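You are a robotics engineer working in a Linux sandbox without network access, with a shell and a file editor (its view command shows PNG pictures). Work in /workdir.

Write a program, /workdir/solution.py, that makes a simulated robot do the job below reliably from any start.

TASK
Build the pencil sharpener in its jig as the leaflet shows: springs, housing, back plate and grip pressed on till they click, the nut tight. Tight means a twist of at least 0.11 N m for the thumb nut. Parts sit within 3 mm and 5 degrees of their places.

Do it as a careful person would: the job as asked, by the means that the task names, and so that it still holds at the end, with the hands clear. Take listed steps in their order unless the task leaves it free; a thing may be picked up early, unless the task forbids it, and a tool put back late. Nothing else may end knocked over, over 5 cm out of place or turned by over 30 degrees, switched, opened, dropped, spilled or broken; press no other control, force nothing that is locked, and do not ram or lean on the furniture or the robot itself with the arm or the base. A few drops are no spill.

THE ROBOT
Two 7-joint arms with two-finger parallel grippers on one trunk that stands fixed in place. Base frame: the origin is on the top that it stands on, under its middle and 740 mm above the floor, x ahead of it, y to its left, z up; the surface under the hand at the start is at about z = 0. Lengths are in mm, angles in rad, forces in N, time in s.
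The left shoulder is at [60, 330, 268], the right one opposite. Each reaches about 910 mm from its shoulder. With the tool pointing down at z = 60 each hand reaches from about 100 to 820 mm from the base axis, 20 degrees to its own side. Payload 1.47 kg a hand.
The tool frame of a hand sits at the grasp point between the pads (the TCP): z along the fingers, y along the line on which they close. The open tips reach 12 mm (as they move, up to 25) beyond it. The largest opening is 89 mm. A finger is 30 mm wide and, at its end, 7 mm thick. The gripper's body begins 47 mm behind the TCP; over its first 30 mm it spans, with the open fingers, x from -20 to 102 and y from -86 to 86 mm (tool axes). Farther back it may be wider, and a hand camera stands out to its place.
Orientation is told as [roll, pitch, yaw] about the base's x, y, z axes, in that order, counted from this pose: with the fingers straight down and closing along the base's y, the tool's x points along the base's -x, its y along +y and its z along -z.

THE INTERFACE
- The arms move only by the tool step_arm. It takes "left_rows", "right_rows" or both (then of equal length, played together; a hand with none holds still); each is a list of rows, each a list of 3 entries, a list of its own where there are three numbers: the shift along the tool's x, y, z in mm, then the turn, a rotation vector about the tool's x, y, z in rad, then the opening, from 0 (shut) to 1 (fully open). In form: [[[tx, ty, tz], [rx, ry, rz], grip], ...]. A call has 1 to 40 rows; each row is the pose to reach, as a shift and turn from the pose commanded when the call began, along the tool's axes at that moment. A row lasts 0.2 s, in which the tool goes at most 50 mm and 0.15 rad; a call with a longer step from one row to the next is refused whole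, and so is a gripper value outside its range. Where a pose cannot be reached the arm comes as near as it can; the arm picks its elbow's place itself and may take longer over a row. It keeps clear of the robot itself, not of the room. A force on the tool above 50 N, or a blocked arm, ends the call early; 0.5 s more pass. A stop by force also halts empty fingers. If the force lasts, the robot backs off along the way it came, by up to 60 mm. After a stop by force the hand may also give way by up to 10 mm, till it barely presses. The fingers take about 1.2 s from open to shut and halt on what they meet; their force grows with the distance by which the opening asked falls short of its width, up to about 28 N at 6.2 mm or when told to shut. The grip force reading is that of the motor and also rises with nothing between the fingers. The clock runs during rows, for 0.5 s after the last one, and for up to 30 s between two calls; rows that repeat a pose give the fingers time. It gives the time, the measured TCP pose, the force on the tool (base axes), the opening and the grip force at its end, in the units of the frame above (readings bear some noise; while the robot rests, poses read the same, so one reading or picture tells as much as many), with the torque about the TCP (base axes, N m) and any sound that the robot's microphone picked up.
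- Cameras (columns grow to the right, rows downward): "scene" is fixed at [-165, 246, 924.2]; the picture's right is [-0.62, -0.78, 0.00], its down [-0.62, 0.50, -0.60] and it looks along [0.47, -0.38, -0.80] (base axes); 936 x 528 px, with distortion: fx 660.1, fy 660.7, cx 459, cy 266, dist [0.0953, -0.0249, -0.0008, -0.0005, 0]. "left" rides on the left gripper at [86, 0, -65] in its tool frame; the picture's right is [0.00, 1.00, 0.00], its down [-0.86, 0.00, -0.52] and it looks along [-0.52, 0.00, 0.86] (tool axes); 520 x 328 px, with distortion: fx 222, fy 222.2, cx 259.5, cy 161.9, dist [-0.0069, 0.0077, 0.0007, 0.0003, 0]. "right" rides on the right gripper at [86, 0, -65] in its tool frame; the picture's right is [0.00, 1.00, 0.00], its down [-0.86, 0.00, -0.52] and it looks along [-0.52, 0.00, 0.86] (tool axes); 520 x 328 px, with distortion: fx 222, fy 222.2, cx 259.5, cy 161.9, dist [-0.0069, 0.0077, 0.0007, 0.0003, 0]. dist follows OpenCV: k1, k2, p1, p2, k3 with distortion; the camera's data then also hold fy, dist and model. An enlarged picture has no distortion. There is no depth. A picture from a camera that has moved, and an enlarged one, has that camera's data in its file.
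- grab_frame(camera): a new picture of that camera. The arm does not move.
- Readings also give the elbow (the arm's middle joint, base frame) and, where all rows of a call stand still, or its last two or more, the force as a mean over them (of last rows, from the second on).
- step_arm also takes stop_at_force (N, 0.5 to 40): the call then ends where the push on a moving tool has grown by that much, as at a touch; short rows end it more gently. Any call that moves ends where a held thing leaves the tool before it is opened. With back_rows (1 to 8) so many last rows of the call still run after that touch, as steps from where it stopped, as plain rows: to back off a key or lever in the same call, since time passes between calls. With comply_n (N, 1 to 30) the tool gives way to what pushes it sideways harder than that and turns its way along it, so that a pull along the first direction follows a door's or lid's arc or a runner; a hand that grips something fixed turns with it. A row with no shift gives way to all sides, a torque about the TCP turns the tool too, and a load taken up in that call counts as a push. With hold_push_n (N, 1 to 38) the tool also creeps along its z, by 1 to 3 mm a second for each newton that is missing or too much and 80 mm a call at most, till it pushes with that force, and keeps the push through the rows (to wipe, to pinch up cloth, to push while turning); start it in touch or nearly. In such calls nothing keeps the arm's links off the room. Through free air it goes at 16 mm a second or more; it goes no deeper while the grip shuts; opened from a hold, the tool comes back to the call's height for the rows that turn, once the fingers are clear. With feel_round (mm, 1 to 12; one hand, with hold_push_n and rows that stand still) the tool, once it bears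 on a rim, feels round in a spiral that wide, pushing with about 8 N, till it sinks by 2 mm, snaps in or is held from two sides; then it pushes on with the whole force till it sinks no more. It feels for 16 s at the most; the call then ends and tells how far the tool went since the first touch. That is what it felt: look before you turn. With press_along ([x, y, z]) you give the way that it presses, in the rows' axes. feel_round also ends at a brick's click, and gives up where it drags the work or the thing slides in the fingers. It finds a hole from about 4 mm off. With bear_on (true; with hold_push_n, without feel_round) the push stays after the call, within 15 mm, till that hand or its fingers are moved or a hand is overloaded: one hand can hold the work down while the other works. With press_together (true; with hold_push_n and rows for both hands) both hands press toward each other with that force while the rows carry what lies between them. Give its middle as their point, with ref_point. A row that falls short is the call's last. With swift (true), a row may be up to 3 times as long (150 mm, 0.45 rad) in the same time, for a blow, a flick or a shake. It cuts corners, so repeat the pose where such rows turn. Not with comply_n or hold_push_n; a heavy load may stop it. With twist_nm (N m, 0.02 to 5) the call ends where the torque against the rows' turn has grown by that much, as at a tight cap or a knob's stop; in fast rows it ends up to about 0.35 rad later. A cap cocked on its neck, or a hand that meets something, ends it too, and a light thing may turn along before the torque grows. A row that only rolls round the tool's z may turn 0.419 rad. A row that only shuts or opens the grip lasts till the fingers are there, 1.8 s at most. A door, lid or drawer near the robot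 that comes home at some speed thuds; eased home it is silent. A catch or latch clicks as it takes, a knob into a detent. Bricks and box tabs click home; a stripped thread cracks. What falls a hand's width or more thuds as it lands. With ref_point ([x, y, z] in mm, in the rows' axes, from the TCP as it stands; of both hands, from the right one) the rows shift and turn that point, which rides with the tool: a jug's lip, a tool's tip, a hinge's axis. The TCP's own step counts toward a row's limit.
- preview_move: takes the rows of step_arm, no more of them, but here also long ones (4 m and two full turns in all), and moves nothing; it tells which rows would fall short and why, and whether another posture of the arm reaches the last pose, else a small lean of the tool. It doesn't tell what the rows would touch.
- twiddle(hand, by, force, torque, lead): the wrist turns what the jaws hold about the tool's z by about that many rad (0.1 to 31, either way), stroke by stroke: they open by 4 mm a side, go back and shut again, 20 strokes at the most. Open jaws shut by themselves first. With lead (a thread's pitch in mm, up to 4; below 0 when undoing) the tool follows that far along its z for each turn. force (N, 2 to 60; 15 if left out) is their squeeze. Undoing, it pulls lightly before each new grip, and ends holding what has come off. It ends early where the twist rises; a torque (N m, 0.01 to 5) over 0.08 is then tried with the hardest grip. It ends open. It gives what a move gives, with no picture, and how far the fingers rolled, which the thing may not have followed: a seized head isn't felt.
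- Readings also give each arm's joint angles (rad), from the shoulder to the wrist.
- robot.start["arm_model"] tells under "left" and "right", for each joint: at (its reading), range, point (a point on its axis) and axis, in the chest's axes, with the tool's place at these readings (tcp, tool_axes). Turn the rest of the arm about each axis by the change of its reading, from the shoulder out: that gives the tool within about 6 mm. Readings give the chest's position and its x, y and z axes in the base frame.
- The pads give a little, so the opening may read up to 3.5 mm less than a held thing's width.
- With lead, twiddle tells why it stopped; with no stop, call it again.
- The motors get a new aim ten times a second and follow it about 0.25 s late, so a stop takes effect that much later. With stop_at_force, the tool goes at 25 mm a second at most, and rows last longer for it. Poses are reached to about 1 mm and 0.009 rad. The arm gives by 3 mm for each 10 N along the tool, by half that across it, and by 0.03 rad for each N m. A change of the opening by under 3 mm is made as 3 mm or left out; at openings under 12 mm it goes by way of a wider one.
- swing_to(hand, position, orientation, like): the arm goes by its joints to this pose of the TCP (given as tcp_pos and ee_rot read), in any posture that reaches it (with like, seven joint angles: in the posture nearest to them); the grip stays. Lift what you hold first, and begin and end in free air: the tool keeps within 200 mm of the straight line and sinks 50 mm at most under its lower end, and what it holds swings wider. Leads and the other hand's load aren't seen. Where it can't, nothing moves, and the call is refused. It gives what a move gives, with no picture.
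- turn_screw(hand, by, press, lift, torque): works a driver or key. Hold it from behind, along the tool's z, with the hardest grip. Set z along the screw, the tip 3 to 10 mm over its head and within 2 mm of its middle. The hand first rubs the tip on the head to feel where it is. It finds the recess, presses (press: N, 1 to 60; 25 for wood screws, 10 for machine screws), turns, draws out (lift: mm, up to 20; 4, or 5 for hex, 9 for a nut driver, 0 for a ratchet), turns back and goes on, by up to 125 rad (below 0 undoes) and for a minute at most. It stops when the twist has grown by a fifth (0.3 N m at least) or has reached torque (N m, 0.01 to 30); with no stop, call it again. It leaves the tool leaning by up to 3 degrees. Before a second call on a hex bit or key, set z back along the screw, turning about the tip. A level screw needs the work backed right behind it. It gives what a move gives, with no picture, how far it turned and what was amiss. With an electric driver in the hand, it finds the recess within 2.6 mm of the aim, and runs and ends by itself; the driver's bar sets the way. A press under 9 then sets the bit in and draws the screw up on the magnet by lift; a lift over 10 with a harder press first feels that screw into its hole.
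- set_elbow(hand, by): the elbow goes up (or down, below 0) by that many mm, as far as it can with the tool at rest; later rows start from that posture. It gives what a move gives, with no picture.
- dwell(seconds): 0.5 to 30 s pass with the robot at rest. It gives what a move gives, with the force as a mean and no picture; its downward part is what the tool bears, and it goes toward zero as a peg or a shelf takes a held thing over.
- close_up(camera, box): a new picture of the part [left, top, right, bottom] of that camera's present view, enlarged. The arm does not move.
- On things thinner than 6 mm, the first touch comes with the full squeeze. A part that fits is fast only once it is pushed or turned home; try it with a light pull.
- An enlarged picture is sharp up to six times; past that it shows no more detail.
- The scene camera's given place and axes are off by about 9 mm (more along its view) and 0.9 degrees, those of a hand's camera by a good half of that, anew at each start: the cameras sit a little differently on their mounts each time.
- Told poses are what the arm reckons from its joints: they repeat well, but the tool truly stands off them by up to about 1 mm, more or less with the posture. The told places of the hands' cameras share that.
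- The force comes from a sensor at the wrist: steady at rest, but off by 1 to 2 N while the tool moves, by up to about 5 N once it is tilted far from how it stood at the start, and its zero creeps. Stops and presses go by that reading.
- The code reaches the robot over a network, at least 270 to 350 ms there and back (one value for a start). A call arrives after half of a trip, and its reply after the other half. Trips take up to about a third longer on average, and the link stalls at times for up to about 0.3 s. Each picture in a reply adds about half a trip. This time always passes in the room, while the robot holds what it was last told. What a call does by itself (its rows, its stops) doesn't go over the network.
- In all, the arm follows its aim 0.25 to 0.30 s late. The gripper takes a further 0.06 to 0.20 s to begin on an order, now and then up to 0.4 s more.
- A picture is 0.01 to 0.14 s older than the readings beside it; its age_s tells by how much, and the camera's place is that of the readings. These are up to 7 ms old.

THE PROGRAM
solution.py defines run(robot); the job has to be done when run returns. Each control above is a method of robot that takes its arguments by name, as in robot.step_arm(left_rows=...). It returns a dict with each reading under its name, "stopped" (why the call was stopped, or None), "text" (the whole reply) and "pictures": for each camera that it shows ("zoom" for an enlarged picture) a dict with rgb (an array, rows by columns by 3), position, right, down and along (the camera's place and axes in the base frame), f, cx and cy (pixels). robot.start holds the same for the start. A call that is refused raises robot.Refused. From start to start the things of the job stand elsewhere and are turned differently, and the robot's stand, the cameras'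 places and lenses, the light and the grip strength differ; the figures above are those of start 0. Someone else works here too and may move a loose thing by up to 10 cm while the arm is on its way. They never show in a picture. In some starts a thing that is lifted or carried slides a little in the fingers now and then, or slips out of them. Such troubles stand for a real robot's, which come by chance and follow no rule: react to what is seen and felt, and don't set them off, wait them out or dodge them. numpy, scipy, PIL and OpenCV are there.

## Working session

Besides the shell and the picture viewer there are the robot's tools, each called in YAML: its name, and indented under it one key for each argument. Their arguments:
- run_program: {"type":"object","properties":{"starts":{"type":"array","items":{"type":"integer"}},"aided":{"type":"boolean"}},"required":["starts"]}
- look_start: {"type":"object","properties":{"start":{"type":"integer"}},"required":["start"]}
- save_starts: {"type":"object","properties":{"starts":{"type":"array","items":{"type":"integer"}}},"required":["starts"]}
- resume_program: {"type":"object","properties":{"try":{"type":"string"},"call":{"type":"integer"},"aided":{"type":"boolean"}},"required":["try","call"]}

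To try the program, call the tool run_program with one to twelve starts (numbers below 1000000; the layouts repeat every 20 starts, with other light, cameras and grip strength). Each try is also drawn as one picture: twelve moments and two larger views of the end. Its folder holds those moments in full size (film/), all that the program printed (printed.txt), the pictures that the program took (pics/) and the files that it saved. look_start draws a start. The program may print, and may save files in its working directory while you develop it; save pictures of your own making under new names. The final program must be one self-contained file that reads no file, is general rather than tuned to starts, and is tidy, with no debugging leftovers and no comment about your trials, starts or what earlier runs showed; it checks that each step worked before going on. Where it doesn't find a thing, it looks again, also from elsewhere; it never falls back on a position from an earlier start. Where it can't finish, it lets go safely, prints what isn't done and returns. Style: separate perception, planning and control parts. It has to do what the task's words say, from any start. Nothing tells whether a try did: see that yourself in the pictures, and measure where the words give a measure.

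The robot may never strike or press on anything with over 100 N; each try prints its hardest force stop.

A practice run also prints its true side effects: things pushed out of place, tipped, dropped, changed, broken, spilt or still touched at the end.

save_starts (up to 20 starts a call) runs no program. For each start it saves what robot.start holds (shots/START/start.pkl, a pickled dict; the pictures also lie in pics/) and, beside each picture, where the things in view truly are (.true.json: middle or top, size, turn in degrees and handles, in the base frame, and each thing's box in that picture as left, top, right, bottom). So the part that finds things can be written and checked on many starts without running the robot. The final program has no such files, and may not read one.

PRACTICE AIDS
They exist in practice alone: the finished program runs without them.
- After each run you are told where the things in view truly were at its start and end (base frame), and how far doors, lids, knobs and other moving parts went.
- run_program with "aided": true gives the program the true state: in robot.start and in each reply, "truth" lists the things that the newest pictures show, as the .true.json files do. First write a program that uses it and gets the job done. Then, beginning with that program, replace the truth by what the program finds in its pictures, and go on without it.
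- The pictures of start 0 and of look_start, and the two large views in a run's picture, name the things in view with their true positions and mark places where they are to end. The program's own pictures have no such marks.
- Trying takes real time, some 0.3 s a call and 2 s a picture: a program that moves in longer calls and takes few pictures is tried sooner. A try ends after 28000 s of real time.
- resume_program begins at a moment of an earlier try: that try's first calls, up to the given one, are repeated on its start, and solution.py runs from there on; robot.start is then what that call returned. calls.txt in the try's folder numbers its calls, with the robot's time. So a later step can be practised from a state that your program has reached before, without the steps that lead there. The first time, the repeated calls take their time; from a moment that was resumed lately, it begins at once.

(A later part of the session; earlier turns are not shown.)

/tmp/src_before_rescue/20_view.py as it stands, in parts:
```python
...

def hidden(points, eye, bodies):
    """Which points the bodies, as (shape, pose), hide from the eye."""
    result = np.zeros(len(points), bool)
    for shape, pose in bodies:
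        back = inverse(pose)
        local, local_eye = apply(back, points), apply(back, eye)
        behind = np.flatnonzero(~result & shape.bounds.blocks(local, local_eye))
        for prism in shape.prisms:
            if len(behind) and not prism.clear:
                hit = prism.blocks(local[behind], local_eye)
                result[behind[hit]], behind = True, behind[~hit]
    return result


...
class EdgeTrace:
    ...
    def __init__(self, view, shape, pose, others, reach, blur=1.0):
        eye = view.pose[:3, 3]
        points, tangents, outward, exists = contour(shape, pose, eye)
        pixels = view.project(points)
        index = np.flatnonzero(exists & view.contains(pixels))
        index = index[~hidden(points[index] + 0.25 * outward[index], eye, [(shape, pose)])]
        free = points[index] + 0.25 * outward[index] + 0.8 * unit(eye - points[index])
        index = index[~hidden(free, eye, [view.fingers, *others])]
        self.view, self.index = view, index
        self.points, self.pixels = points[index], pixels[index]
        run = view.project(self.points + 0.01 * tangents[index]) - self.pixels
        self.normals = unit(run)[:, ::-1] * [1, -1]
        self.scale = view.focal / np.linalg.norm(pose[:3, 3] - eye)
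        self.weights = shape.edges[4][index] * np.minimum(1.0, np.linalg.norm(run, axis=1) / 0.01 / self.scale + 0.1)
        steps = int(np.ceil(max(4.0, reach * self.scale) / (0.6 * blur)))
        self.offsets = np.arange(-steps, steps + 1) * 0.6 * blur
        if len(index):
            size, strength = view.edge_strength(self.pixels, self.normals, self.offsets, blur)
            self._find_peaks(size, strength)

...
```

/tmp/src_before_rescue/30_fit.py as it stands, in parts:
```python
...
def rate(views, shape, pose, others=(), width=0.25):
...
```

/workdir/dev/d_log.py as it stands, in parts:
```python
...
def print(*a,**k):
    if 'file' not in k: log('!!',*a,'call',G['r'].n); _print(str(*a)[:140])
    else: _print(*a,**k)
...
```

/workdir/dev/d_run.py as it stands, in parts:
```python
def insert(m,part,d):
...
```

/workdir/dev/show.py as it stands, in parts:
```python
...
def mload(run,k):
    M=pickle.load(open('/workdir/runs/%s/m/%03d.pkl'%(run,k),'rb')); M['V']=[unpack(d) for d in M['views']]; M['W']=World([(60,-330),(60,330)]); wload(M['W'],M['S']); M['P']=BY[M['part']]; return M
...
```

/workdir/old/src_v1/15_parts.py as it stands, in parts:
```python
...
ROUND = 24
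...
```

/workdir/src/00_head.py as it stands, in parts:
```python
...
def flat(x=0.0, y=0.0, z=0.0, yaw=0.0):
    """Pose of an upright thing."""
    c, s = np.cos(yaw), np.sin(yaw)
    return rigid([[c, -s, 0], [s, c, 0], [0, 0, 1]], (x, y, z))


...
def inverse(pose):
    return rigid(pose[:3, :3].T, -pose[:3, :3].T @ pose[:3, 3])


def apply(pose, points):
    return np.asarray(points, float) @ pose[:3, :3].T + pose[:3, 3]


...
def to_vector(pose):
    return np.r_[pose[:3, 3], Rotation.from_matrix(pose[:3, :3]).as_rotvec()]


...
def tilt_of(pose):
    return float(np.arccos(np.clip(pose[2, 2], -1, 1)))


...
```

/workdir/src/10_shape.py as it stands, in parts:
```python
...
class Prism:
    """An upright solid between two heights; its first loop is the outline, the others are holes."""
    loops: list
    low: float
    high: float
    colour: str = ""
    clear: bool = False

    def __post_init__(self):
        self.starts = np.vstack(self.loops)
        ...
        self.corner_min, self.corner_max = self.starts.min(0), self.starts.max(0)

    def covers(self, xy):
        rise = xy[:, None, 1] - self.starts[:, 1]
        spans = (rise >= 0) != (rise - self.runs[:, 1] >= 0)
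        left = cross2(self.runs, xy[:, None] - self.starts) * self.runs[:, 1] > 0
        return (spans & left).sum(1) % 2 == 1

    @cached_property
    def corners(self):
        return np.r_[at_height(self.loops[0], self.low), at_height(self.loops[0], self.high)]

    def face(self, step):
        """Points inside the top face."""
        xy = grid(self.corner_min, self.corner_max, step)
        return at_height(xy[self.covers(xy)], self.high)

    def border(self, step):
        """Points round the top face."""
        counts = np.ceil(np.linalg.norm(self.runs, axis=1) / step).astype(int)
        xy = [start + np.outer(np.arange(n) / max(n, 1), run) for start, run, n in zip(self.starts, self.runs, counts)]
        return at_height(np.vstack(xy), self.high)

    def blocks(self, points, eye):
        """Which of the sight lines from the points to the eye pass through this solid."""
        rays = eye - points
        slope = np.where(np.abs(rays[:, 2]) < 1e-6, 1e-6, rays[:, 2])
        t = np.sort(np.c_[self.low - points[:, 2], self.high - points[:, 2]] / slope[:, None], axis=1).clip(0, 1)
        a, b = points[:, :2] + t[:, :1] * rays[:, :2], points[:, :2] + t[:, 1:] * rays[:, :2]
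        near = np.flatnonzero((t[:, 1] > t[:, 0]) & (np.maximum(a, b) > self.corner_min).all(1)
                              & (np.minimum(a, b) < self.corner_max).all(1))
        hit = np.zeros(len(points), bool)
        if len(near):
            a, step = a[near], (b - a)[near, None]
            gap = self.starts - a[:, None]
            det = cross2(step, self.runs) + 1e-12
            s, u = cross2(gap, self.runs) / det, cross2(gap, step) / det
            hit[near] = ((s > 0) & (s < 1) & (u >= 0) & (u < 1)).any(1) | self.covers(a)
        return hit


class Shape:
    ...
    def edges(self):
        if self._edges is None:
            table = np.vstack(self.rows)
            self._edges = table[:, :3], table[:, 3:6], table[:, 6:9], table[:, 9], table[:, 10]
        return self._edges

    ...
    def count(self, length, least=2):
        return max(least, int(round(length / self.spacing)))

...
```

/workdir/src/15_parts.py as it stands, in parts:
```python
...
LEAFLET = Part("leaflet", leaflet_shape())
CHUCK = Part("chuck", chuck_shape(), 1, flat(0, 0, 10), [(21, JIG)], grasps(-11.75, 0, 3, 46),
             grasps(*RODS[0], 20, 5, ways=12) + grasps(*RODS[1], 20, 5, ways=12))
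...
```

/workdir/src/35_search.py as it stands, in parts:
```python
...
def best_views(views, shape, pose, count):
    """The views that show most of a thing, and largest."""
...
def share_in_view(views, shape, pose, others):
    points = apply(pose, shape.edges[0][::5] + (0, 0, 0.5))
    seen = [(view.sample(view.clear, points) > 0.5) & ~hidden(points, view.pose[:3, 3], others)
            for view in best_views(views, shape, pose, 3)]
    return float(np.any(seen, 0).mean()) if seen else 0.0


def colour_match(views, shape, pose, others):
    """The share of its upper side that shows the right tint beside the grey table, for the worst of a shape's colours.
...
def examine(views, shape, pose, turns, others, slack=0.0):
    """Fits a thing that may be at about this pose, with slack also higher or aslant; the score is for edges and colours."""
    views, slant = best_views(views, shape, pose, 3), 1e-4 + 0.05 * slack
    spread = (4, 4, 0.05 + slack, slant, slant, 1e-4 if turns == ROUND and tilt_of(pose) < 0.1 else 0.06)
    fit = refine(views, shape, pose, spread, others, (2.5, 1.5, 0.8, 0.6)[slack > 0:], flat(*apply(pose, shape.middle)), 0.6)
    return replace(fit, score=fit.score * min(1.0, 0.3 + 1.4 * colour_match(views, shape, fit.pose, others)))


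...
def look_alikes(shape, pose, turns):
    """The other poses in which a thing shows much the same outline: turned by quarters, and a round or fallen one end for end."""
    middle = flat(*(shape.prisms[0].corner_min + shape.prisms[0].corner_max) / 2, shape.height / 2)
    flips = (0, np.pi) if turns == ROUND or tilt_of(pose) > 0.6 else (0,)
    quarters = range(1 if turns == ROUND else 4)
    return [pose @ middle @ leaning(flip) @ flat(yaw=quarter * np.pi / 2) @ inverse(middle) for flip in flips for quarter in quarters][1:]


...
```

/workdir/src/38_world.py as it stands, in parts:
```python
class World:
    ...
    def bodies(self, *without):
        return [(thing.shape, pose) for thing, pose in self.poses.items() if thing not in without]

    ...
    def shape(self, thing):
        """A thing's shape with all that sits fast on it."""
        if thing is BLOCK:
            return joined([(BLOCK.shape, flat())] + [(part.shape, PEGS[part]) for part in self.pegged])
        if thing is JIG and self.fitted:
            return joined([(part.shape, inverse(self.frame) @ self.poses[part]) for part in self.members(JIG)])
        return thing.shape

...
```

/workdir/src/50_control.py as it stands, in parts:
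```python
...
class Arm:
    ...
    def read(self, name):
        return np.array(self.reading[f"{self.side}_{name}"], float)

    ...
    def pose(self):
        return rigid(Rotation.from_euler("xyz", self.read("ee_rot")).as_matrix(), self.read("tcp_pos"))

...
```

View /workdir/pics/o.png

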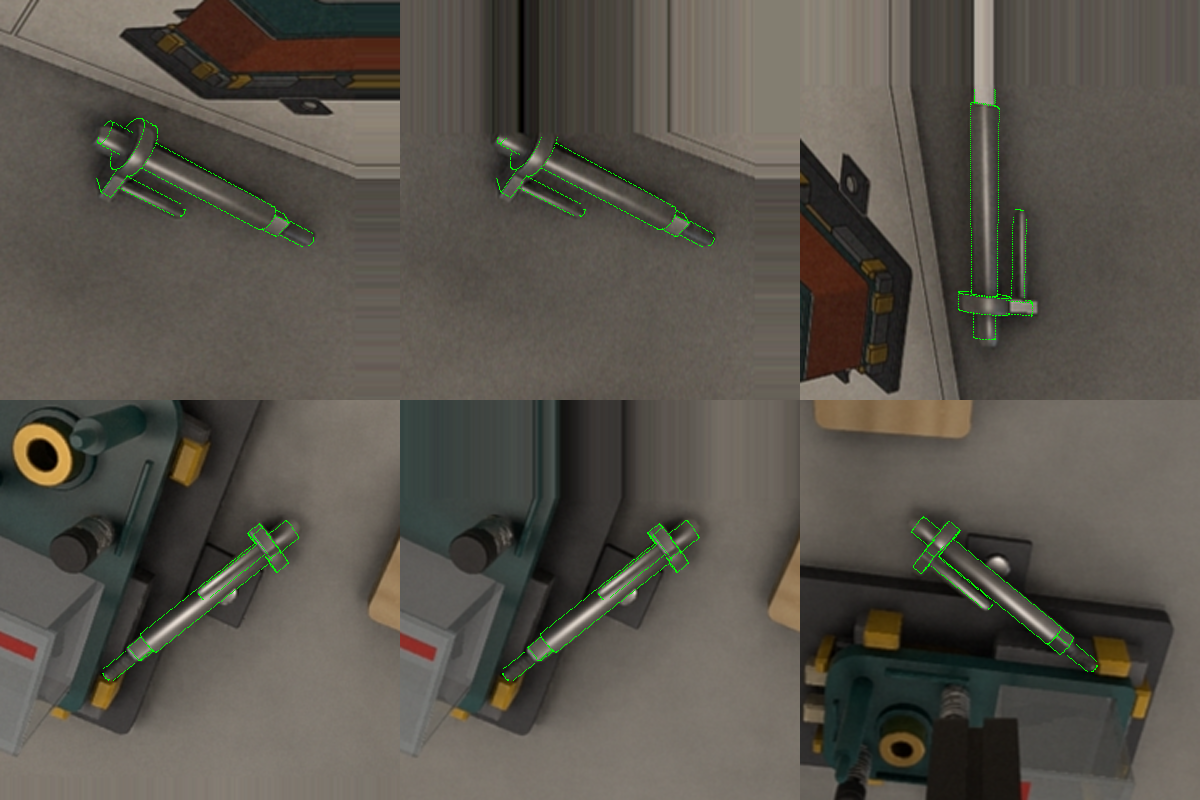

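```bash
cd /workdir; cat > /tmp/c.py <<'EOF'
exec(open('/workdir/dev/show.py').read().split("if __name__")[0])
np.set_printoptions(suppress=True,linewidth=200,precision=2)
for a,b in((14,16),(26,28)):
    M=mload('054_start155',a); T=mload('054_start155',b)['pose']; W=M['W']; known=W.bodies(LEAFLET)
    for p in [T,M['pose']]+look_alikes(CHUCK.shape,M['pose'],1):
        f=examine(M['V'],CHUCK.shape,p,1,known,0.3); print(a,round(f.score,2),to_vector(inverse(T)@p),to_vector(inverse(T)@f.pose), share_in_view(M['V'],CHUCK.shape,f.pose,known))
EOF
python /tmp/c.py; python dev/crop.py 054_start155:14 054_start155:16; sed -n 1,127p src/00_head.py | grep -n "^def \|^import\|^from"; sed -n '/^def yaw_of/,/^def /p' src/00_head.py
```

```text
14 0.14 [0. 0. 0. 0. 0. 0.] [-0.01  0.61 -0.4  -0.    0.01 -0.01] 1.0
14 0.4 [-0.93 -0.27 12.17  3.13  0.    0.  ] [-0.88 -0.59 12.2   3.13  0.01  0.  ] 1.0
14 0.12 [-0.93 -0.27 12.17  2.22 -2.21  0.01] [-0.9  -0.2  12.14  2.22 -2.22  0.02] 1.0
14 0.1 [-0.93 -0.27 12.17 -0.    3.14 -0.02] [-0.92 -0.23 12.07  0.    3.14 -0.02] 1.0
14 0.1 [-0.93 -0.27 12.17  2.21  2.22 -0.01] [-0.94 -0.34 12.16  2.21  2.22 -0.01] 1.0
14 0.03 [ -0.87  -0.8  -33.83   0.    -0.02  -3.14] [ -0.66  -1.13 -33.3    0.01  -0.05  -3.13] 1.0
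14 0.04 [ -0.87  -0.8  -33.83  -0.01  -0.01  -1.57] [ -0.42  -1.13 -33.1    0.    -0.04  -1.56] 1.0
14 0.03 [ -0.87  -0.8  -33.83  -0.01  -0.     0.  ] [ -1.14  -1.17 -33.22  -0.02   0.01   0.01] 1.0
14 0.03 [ -0.87  -0.8  -33.83  -0.01   0.01   1.57] [ -0.58  -1.08 -33.05  -0.04   0.     1.58] 1.0
26 0.15 [0. 0. 0. 0. 0. 0.] [-0.36 -0.37 -0.43 -0.    0.01  0.02] 1.0
26 0.31 [-0.89 -0.1  11.64 -3.14  0.01  0.01] [-0.89 -0.13 11.63 -3.14  0.    0.01] 1.0
26 0.34 [-0.89 -0.1  11.64  2.22 -2.22 -0.01] [-0.94 -0.05 11.73  2.22 -2.22  0.  ] 1.0
26 0.1 [-0.89 -0.1  11.64 -0.01 -3.14 -0.  ] [-1.19 -0.18 11.64 -0.01 -3.14 -0.  ] 1.0
26 0.09 [-0.89 -0.1  11.64 -2.22 -2.21  0.01] [-1.    0.05 11.71  2.21  2.23  0.  ] 1.0
26 0.03 [ -1.17  -0.04 -34.36   0.01  -0.     3.14] [ -2.31  -0.46 -32.08   0.09   0.02   3.12] 1.0
26 0.03 [ -1.17  -0.04 -34.36  -0.     0.01  -1.57] [ -1.42  -0.54 -33.27  -0.    -0.02  -1.57] 1.0
26 0.03 [ -1.17  -0.04 -34.36   0.     0.01  -0.  ] [ -0.77  -0.32 -32.99  -0.02   0.02  -0.01] 1.0
26 0.08 [ -1.17  -0.04 -34.36   0.01   0.     1.57] [ -0.99  -0.35 -33.24  -0.02  -0.01   1.57] 1.0
8:from contextlib import suppress
9:from copy import copy
10:from dataclasses import dataclass, field, replace
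11:from functools import cached_property, partial
12:from itertools import islice, product
14:import cv2
15:import numpy as np
16:from scipy.spatial import ConvexHull, Delaunay, cKDTree
17:from scipy.spatial.transform import Rotation
23:def rigid(rotation=np.eye(3), position=(0, 0, 0)):
29:def flat(x=0.0, y=0.0, z=0.0, yaw=0.0):
35:def leaning(lean):
40:def inverse(pose):
44:def apply(pose, points):
48:def apply_all(poses, points):
53:def from_vector(vector):
61:def to_vector(pose):
65:def shifted(pose, dx=0.0, dy=0.0, dz=0.0):
69:def yaw_of(pose):
73:def upright(pose):
77:def between(a, b, share):
81:def steps_along(poses, shift, turn):
91:def distance(a, b):
95:def distance_across(a, b):
99:def grid(low, high, step):
104:def at_height(xy, z):
108:def tilt_of(pose):
112:def lean_of(pose):
116:def wrap(angle, period=2 * np.pi):
120:def unit(vectors):
124:def cross2(a, b):
def yaw_of(pose):
    return float(np.arctan2(-pose[0, 1], pose[1, 1]))


def upright(pose):
```

View /workdir/pics/o.png

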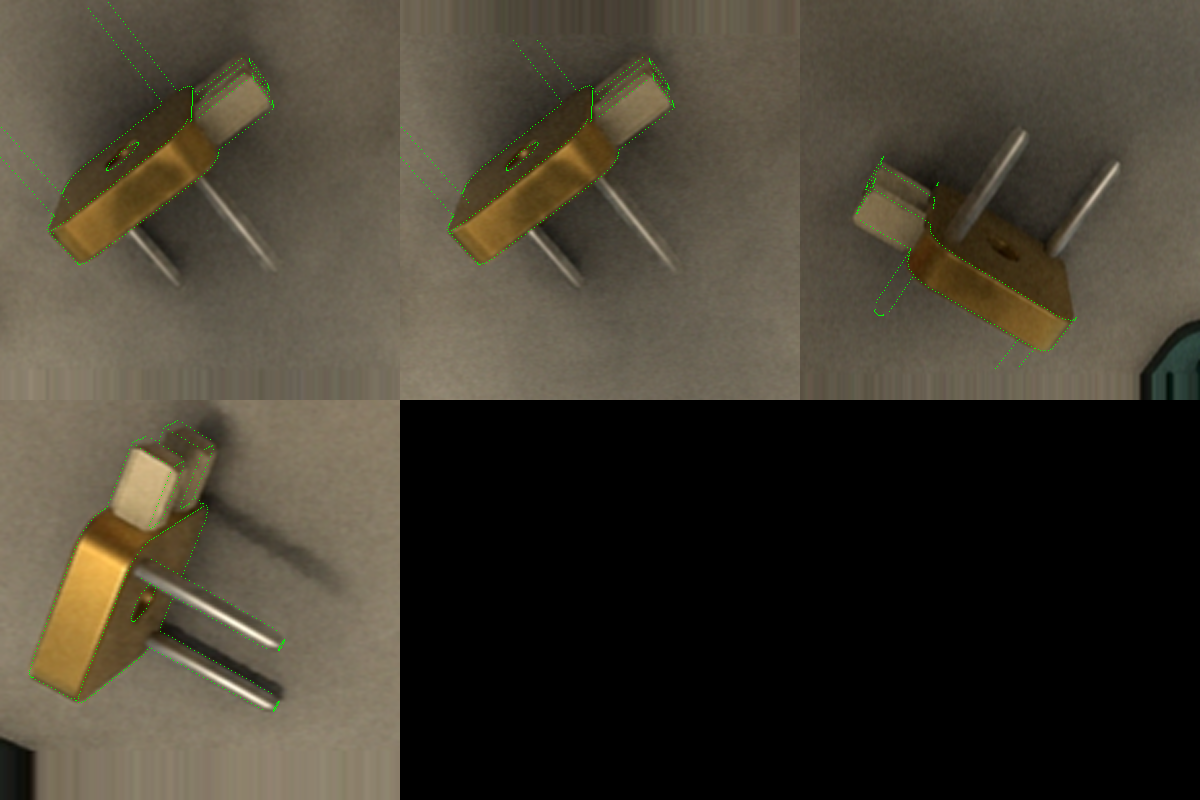

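```bash
cd /workdir; sed -n '/^def colour_match/,/^def examine/p;/^def best_views/,/^def share/p' src/35_search.py; sed -n 1,30p src/35_search.py; cat >> /tmp/c.py <<'EOF'
    V=best_views(M['V'],CHUCK.shape,T,3)
    for p in (T,M['pose']): print(rate(V,CHUCK.shape,p,known,0.6).score,colour_match(V,CHUCK.shape,p,known))
EOF
python /tmp/c.py | grep -v "\["
```

```text
def best_views(views, shape, pose, count):
    """The views that show most of a thing, and largest."""
    points = apply(pose, shape.edges[0][::7])

    def worth(view):
        pixels = view.project(points)
        column, row = pixels[view.contains(pixels)].astype(int).T
        return (view.clear[row, column].sum() / len(points)) ** 2 * view.focal / np.linalg.norm(pose[:3, 3] - view.pose[:3, 3])

    worths = np.array([worth(view) for view in views])
    return [views[i] for i in np.argsort(-worths)[:count] if worths[i] > 0.05]


def share_in_view(views, shape, pose, others):
def colour_match(views, shape, pose, others):
    """The share of its upper side that shows the right tint beside the grey table, for the worst of a shape's colours.

    Of a thing that lies on its side, the whole length counts, and a mere coat of paint doesn't.
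    """
    matches, bodies, lying = {}, [(shape, pose), *others], 0.7 < tilt_of(pose) < 2.4
    rings = [at_height(circle(*pose[:2, 3], shape.radius + gap), 1.0) for gap in (8, 40, 80)]
    for view in views:
        table = next((tints for tints in (view.tints(ring, bodies) for ring in rings) if len(tints) > 3), None)
        for prism in shape.prisms:
            if prism.colour in TINTS and table is not None and prism.high - prism.low > lying:
                depths = [0] if tilt_of(pose) < 0.7 else np.linspace(0, prism.high - prism.low, 8)
                points = np.vstack([prism.face(2 * shape.spacing) - (0, 0, depth) for depth in depths])
                tints = view.tints(apply(pose, points) + (0, 0, 0.5), bodies) - np.median(table, 0)
                low, high = TINTS[prism.colour]
                matches.setdefault(prism.colour, []).extend(((tints > low) & (tints < high)).all(1))
    return min([float(np.mean(found)) for found in matches.values() if len(found) > 5], default=1.0)


def examine(views, shape, pose, turns, others, slack=0.0):
# Bounds on brightness, red over green and yellow over blue, as logarithms of the ratios to the table.
TINTS = {"teal": ((-3, -3, -3), (0.2, -0.1, 0.0)), "red": ((-3, 0.25, 0.0), (0.3, 3, 3)),
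         "brass": ((-1, 0.04, 0.3), (1, 0.4, 1.2)), "wood": ((-0.5, 0.05, 0.15), (0.5, 0.25, 0.5)),
         "cream": ((-0.1, -0.02, 0.06), (1, 0.15, 0.3)), "black": ((-3, -0.2, -0.2), (-0.25, 0.2, 0.2))}


class EdgeMap:
    """The edges in some views as they would lie on a level plane, at 1 mm a pixel; directions are kept as doubled angles."""

    def __init__(self, views, low, high, z, known=()):
        self.low = np.floor(low)
        size = (np.ceil(high) - self.low).astype(int)
        self.edges, seen = np.zeros((*size[::-1], 2), np.float32), np.zeros(size[::-1], np.float32)
        for view in views:
            outline = view.onto_plane(view.size * [(0, 0), (1, 0), (1, 1), (0, 1)], z)[:, :2] - self.low
            first, last = outline.min(0).clip(0, size).astype(int), outline.max(0).clip(0, size).astype(int)
            if (last - first > 8).all():
                edges, weight = self._flattened(view, view.free_of(known), self.low + first, last - first, z)
                window = np.s_[first[1]:last[1], first[0]:last[0]]
                self.edges[window] += edges * weight[..., None]
                seen[window] += weight
        self.edges /= np.maximum(seen, 0.05)[..., None]

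    @staticmethod
    def _flattened(view, mask, corner, size, z):
        x, y = np.meshgrid(corner[0] + np.arange(size[0]), corner[1] + np.arange(size[1]))
        points = np.dstack([x, y, np.full(x.shape, z)])
        pixels = view.project(points).astype(np.float32)
        height = view.pose[2, 3] - z
        weight = (height / np.linalg.norm(points - view.pose[:3, 3], axis=2)) ** 2
0.39227696486128244 0.0
0.41989671351616925 0.5833333333333334
0.3817579275504103 0.1484375
0.39928827190125527 0.29347826086956524
```

```bash
cd /workdir; cat > /tmp/d.py <<'EOF'
exec(open('/workdir/dev/show.py').read().split("if __name__")[0])
import re,inspect,collections
src=open('/workdir/src/35_search.py').read(); src=src[src.index('def colour_match'):src.index('def examine')]
exec(src.replace('def colour_match','def cm2').replace("prism.face(2 * shape.spacing) - (0, 0, depth)","prism.border(shape.spacing) - (0, 0, depth)").replace("np.linspace(0, prism.high - prism.low, 8)","np.linspace(0, prism.high - prism.low, 10)[1:-1]").replace("+ (0, 0, 0.5), bodies","*1+ (0, 0, 0.5), bodies"))
exec(src.replace('def colour_match','def cm3').replace("points = np.vstack([prism.face(2 * shape.spacing) - (0, 0, depth) for depth in depths])","points = np.vstack([(prism.border(shape.spacing)-(0,0,depth)) for depth in depths[1:-1]]); w=apply(pose,points); points=points[w[:,2]>w[:,2].max()-0.25*np.ptp(w[:,2])] if abs(pose[2,2])<.2 else points"))
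rows=collections.defaultdict(list)
for f in sorted(glob.glob('/workdir/runs/0[3-5]*/log.txt')):
    run=f.split('/')[-2]; n=collections.Counter()
    for m in re.finditer(r'seek_fallen (\d+) (.+?) (\d\.\d\d) at .*? tilt (\S+) views \d+ truth\[(.*?)\]',open(f).read()):
        k,name,sc,tilt,tr=m.groups(); tr=np.linalg.norm(np.array(tr.split(),float)); ok=tr<3
        if not 0.7<float(tilt)<2.4 or name in('drawer','spindle','crank') or n[name,ok]>=2: continue
        n[name,ok]+=1
        try: M=mload(run,int(k))
        except Exception: continue
        P=M['P']; V=best_views(M['V'],P.shape,M['pose'],3); known=M['W'].bodies(LEAFLET)
        rows[name.split()[0],ok].append([float(sc)]+[fn(V,P.shape,M['pose'],known) for fn in(colour_match,cm2,cm3)])
for k,v in sorted(rows.items()):
    v=np.array(v); print(k,len(v)); 
    for j,nm in enumerate(('score','old','cm2','cm3')): print('    ',nm,' '.join('%3d'%(100*x) for x in v[:26,j]))
EOF
python /tmp/d.py 2>&1 | cut -c1-200
```

```text
('bush', np.True_) 5
     score  77  77  73  82  70
     old  73  80  84  88  72
     cm2  83  81  82  78  84
     cm3  99  92  93  89  97
('chuck', np.False_) 2
     score  44  40
     old 100  58
     cm2  50  39
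     cm3  55  45
('chuck', np.True_) 2
     score  69  59
     old 100  90
     cm2  90  81
     cm3  90  91
('collar', np.True_) 2
     score  67  79
     old  98  98
     cm2  95  99
     cm3  97 100
('front', np.False_) 2
     score  18  16
     old  60  69
     cm2  60  61
     cm3  60  61
('housing', np.True_) 4
     score  81  82  75  85
     old 100  87 100  98
     cm2  98  98  95  97
     cm3  98  98  97  98
('roller', np.True_) 2
     score  73  68
     old  92  99
     cm2  96  94
     cm3  94  91
('spring', np.True_) 11
     score  56  62  68  65  66  64  66  67  65  62  65
     old  97  98  99  99 100  93  95 100  99  98  97
     cm2 100 100 100 100 100 100 100  99 100  99  99
     cm3 100 100 100 100 100 100 100 100 100 100 100
('thumb', np.False_) 3
     score  19  62  62
     old   0  83  82
     cm2   0  84  84
     cm3   0  82  82
('thumb', np.True_) 4
     score  55  71  69  59
     old  83  72  87  60
     cm2  84  89  83  79
     cm3  91  92  92  87
```

```bash
cd /workdir; cat > /tmp/e.py <<'EOF'
import sys; sys.path.insert(0,'dev'); from rep import rep
rep('10_shape.py','''    def blocks(self, points, eye):''','''    def wall(self, step, count):
        """Points round the sides, in that many rings."""
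        return self.border(step) - np.outer(np.linspace(0, self.high - self.low, count), (0, 0, 1))[:, None]

    def upper_side(self, up, step):
        """Points on the side that faces this way."""
        if abs(up[2]) > 0.75:
            return self.face(2 * step) - (0, 0, (up[2] < 0) * (self.high - self.low))
        rings = self.wall(step, 8)[1:-1]
        heights = rings[0] @ up
        return rings[:, heights > heights.max() - np.ptp(heights) / 4].reshape(-1, 3)

    def blocks(self, points, eye):''',
'''    @cached_property
    def corners(self):
        """Points that span the shape''','''    @cached_property
    def skin(self):
        """Points all over it."""
        step = 4 * self.spacing
        return np.vstack([self.tops, *(ring for p in self.prisms for ring in p.wall(step, 2 + int((p.high - p.low) / step))[1:])])

    def cloud(self, pose):
        """The points that a hand has to keep away from."""
        return apply(pose, self.tops if tilt_of(pose) < 0.3 else self.skin)

    @cached_property
    def corners(self):
        """Points that span the shape''',
'''its first loop is the outline, the others are holes."""''','''its first loop is the outline, the others are holes.  A clear one shows its far edges."""''')
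rep('35_search.py','''                depths = [0] if tilt_of(pose) < 0.7 else np.linspace(0, prism.high - prism.low, 8)
                points = np.vstack([prism.face(2 * shape.spacing) - (0, 0, depth) for depth in depths])
                tints = view.tints(apply(pose, points) + (0, 0, 0.5), bodies) - np.median(table, 0)
''','''                points = apply(pose, prism.upper_side(pose[2, :3], shape.spacing)) + (0, 0, 0.5)
                tints = view.tints(points, bodies) - np.median(table, 0)
''','''Of a thing that lies on its side, the whole length counts, and a mere coat of paint doesn't.''','''On a thing that lies on its side, a mere coat of paint doesn't count.''')
rep('20_view.py','''def hidden(points, eye, bodies):
    """Which points the bodies, as (shape, pose), hide from the eye."""''','''def hidden(points, eye, bodies, own=False):
    """Which points the bodies, as (shape, pose), hide from the eye; the points may be their own."""''',
'''if len(behind) and not prism.clear:''','''if len(behind) and not (own and prism.clear):''',
'''eye, [(shape, pose)])]''','''eye, [(shape, pose)], own=True)]''')
EOF
python /tmp/e.py; grep -n "hidden(" src/*.py | cut -c1-200; dev/build.sh; python /tmp/c.py | cut -c1-100
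```

```text
src/20_view.py:48:        points = points[(self.sample(self.clear, points) > 0.99) & ~hidden(points, self.pose[:3, 3], bodies)]
src/20_view.py:90:def hidden(points, eye, bodies, own=False):
src/20_view.py:129:        index = index[~hidden(points[index] + 0.25 * outward[index], eye, [(shape, pose)], own=True)]
src/20_view.py:131:        index = index[~hidden(free, eye, [view.fingers, *others])]
src/35_search.py:95:    seen = [(view.sample(view.clear, points) > 0.5) & ~hidden(points, view.pose[:3, 3], others)
src/40_plan.py:439:                    seen[seen] = ~hidden(cells[seen], camera[:3, 3], bodies)
14 0.43 [0. 0. 0. 0. 0. 0.] [-0.01  0.61 -0.4  -0.    0.01 -0.01] 1.0
14 0.39 [-0.93 -0.27 12.17  3.13  0.    0.  ] [-0.88 -0.59 12.2   3.13  0.01  0.  ] 1.0
14 0.39 [-0.93 -0.27 12.17  2.22 -2.21  0.01] [-0.9  -0.2  12.14  2.22 -2.22  0.02] 1.0
14 0.1 [-0.93 -0.27 12.17 -0.    3.14 -0.02] [-0.92 -0.23 12.07  0.    3.14 -0.02] 1.0
14 0.11 [-0.93 -0.27 12.17  2.21  2.22 -0.01] [-0.94 -0.34 12.16  2.21  2.22 -0.01] 1.0
14 0.03 [ -0.87  -0.8  -33.83   0.    -0.02  -3.14] [ -0.66  -1.13 -33.3    0.01  -0.05  -3.13] 1.0
14 0.04 [ -0.87  -0.8  -33.83  -0.01  -0.01  -1.57] [ -0.42  -1.13 -33.1    0.    -0.04  -1.56] 1.0
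14 0.03 [ -0.87  -0.8  -33.83  -0.01  -0.     0.  ] [ -1.14  -1.17 -33.22  -0.02   0.01   0.01] 1.0
14 0.03 [ -0.87  -0.8  -33.83  -0.01   0.01   1.57] [ -0.58  -1.08 -33.05  -0.04   0.     1.58] 1.0
0.39227696486128244 0.4438040345821326
0.41989671351616925 0.38904899135446686
26 0.47 [0. 0. 0. 0. 0. 0.] [-0.36 -0.37 -0.43 -0.    0.01  0.02] 1.0
26 0.38 [-0.89 -0.1  11.64 -3.14  0.01  0.01] [-0.89 -0.13 11.63 -3.14  0.    0.01] 1.0
26 0.37 [-0.89 -0.1  11.64  2.22 -2.22 -0.01] [-0.94 -0.05 11.73  2.22 -2.22  0.  ] 1.0
26 0.1 [-0.89 -0.1  11.64 -0.01 -3.14 -0.  ] [-1.19 -0.18 11.64 -0.01 -3.14 -0.  ] 1.0
26 0.09 [-0.89 -0.1  11.64 -2.22 -2.21  0.01] [-1.    0.05 11.71  2.21  2.23  0.  ] 1.0
26 0.03 [ -1.17  -0.04 -34.36   0.01  -0.     3.14] [ -2.31  -0.46 -32.08   0.09   0.02   3.12] 1.0
26 0.03 [ -1.17  -0.04 -34.36  -0.     0.01  -1.57] [ -1.42  -0.54 -33.27  -0.    -0.02  -1.57] 1.0
26 0.03 [ -1.17  -0.04 -34.36   0.     0.01  -0.  ] [ -0.77  -0.32 -32.99  -0.02   0.02  -0.01] 1.0
26 0.02 [ -1.17  -0.04 -34.36   0.01   0.     1.57] [ -0.99  -0.35 -33.24  -0.02  -0.01   1.57] 1.0
0.3817579275504103 0.752
0.39928827190125527 0.7493112947658402
```

```bash
cd /workdir; cat > /tmp/e.py <<'EOF'
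import sys; sys.path.insert(0,'dev'); from rep import rep
rep('35_search.py','''    middle = flat(*(shape.prisms[0].corner_min + shape.prisms[0].corner_max) / 2, shape.height / 2)
''','''    bulk = max(shape.prisms, key=lambda prism: np.ptp(prism.corners, axis=0).prod()).bounds_middle
    middle = flat(*(shape.middle if turns == ROUND else bulk))
''')
EOF
grep -n "look_alikes" src/*.py | cut -c1-160; sed -n '/^def search(/,/^def look_alikes/p' src/35_search.py; sed -n 1,16p src/15_parts.py
```

```text
src/35_search.py:135:        best = best_of([best, *(examine(views, shape, pose, turns, others) for pose in look_alikes(shape, best.pose, turns))])
src/35_search.py:139:def look_alikes(shape, pose, turns):
src/36_fallen.py:91:    return best_of([best, *map(fitted, look_alikes(shape, best.pose, part.turns))])
def search(views, shape, turns, low, high, others):
    """The best fit for a thing that stands in full view on the table, within a rectangle and apart from the others."""
    face, points, tangents, weights = main_face(shape)
    edges = EdgeMap(views, low, high, TABLE_HEIGHT + face, others)
    matches = edges.matches(points, tangents, weights, 0.0 if turns == ROUND else 2 * np.pi / turns, 6)
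    fits = [examine(views, shape, flat(x, y, TABLE_HEIGHT, yaw), turns, others)
            for score, x, y, yaw in matches if score > 0.6 * matches[0][0]]
    best = best_of(fit for fit in fits if share_in_view(views, shape, fit.pose, others) > 0.8)
    if turns == 1 and best.score > 0.2:
        best = best_of([best, *(examine(views, shape, pose, turns, others) for pose in look_alikes(shape, best.pose, turns))])
    return best


def look_alikes(shape, pose, turns):
BODY = (-82, 30, -29, 29)
BODY_CORNERS = (4.4, 13.5)
RODS = [(16.5, 16.5), (-16.5, -16.5)]
POSTS = [(-16.5, 16.5), (16.5, -16.5)]
ROLLER_ORBIT, CRANK_LENGTH = 10.5, 46.0


def jig_shape():
    shape = Shape(1.2)
    shape.box(-96, 54, -45, 45, 0, 10, "dark", corners=(4, 4), bevel=0.9)
    shape.box(-85.5, -29.5, -34, 34, 10, 22.5, "grey")
    shape.guide(-29.5, -23.5, -20, 20, 10, 15.5, "grey", 1.0, 1.5)
    for side in (1, -1):
        shape.box(-38, -14, side * 45, side * 67, 0, 3, "dark")
        shape.guide(6, 22, side * 23.5, side * 35.5, 10, 22.5, "grey", 1.0, 1.5)
        shape.guide(23.5, 29.5, side * 16, side * 22, 10, 15.5, "grey", 1.0, 1.5)
```

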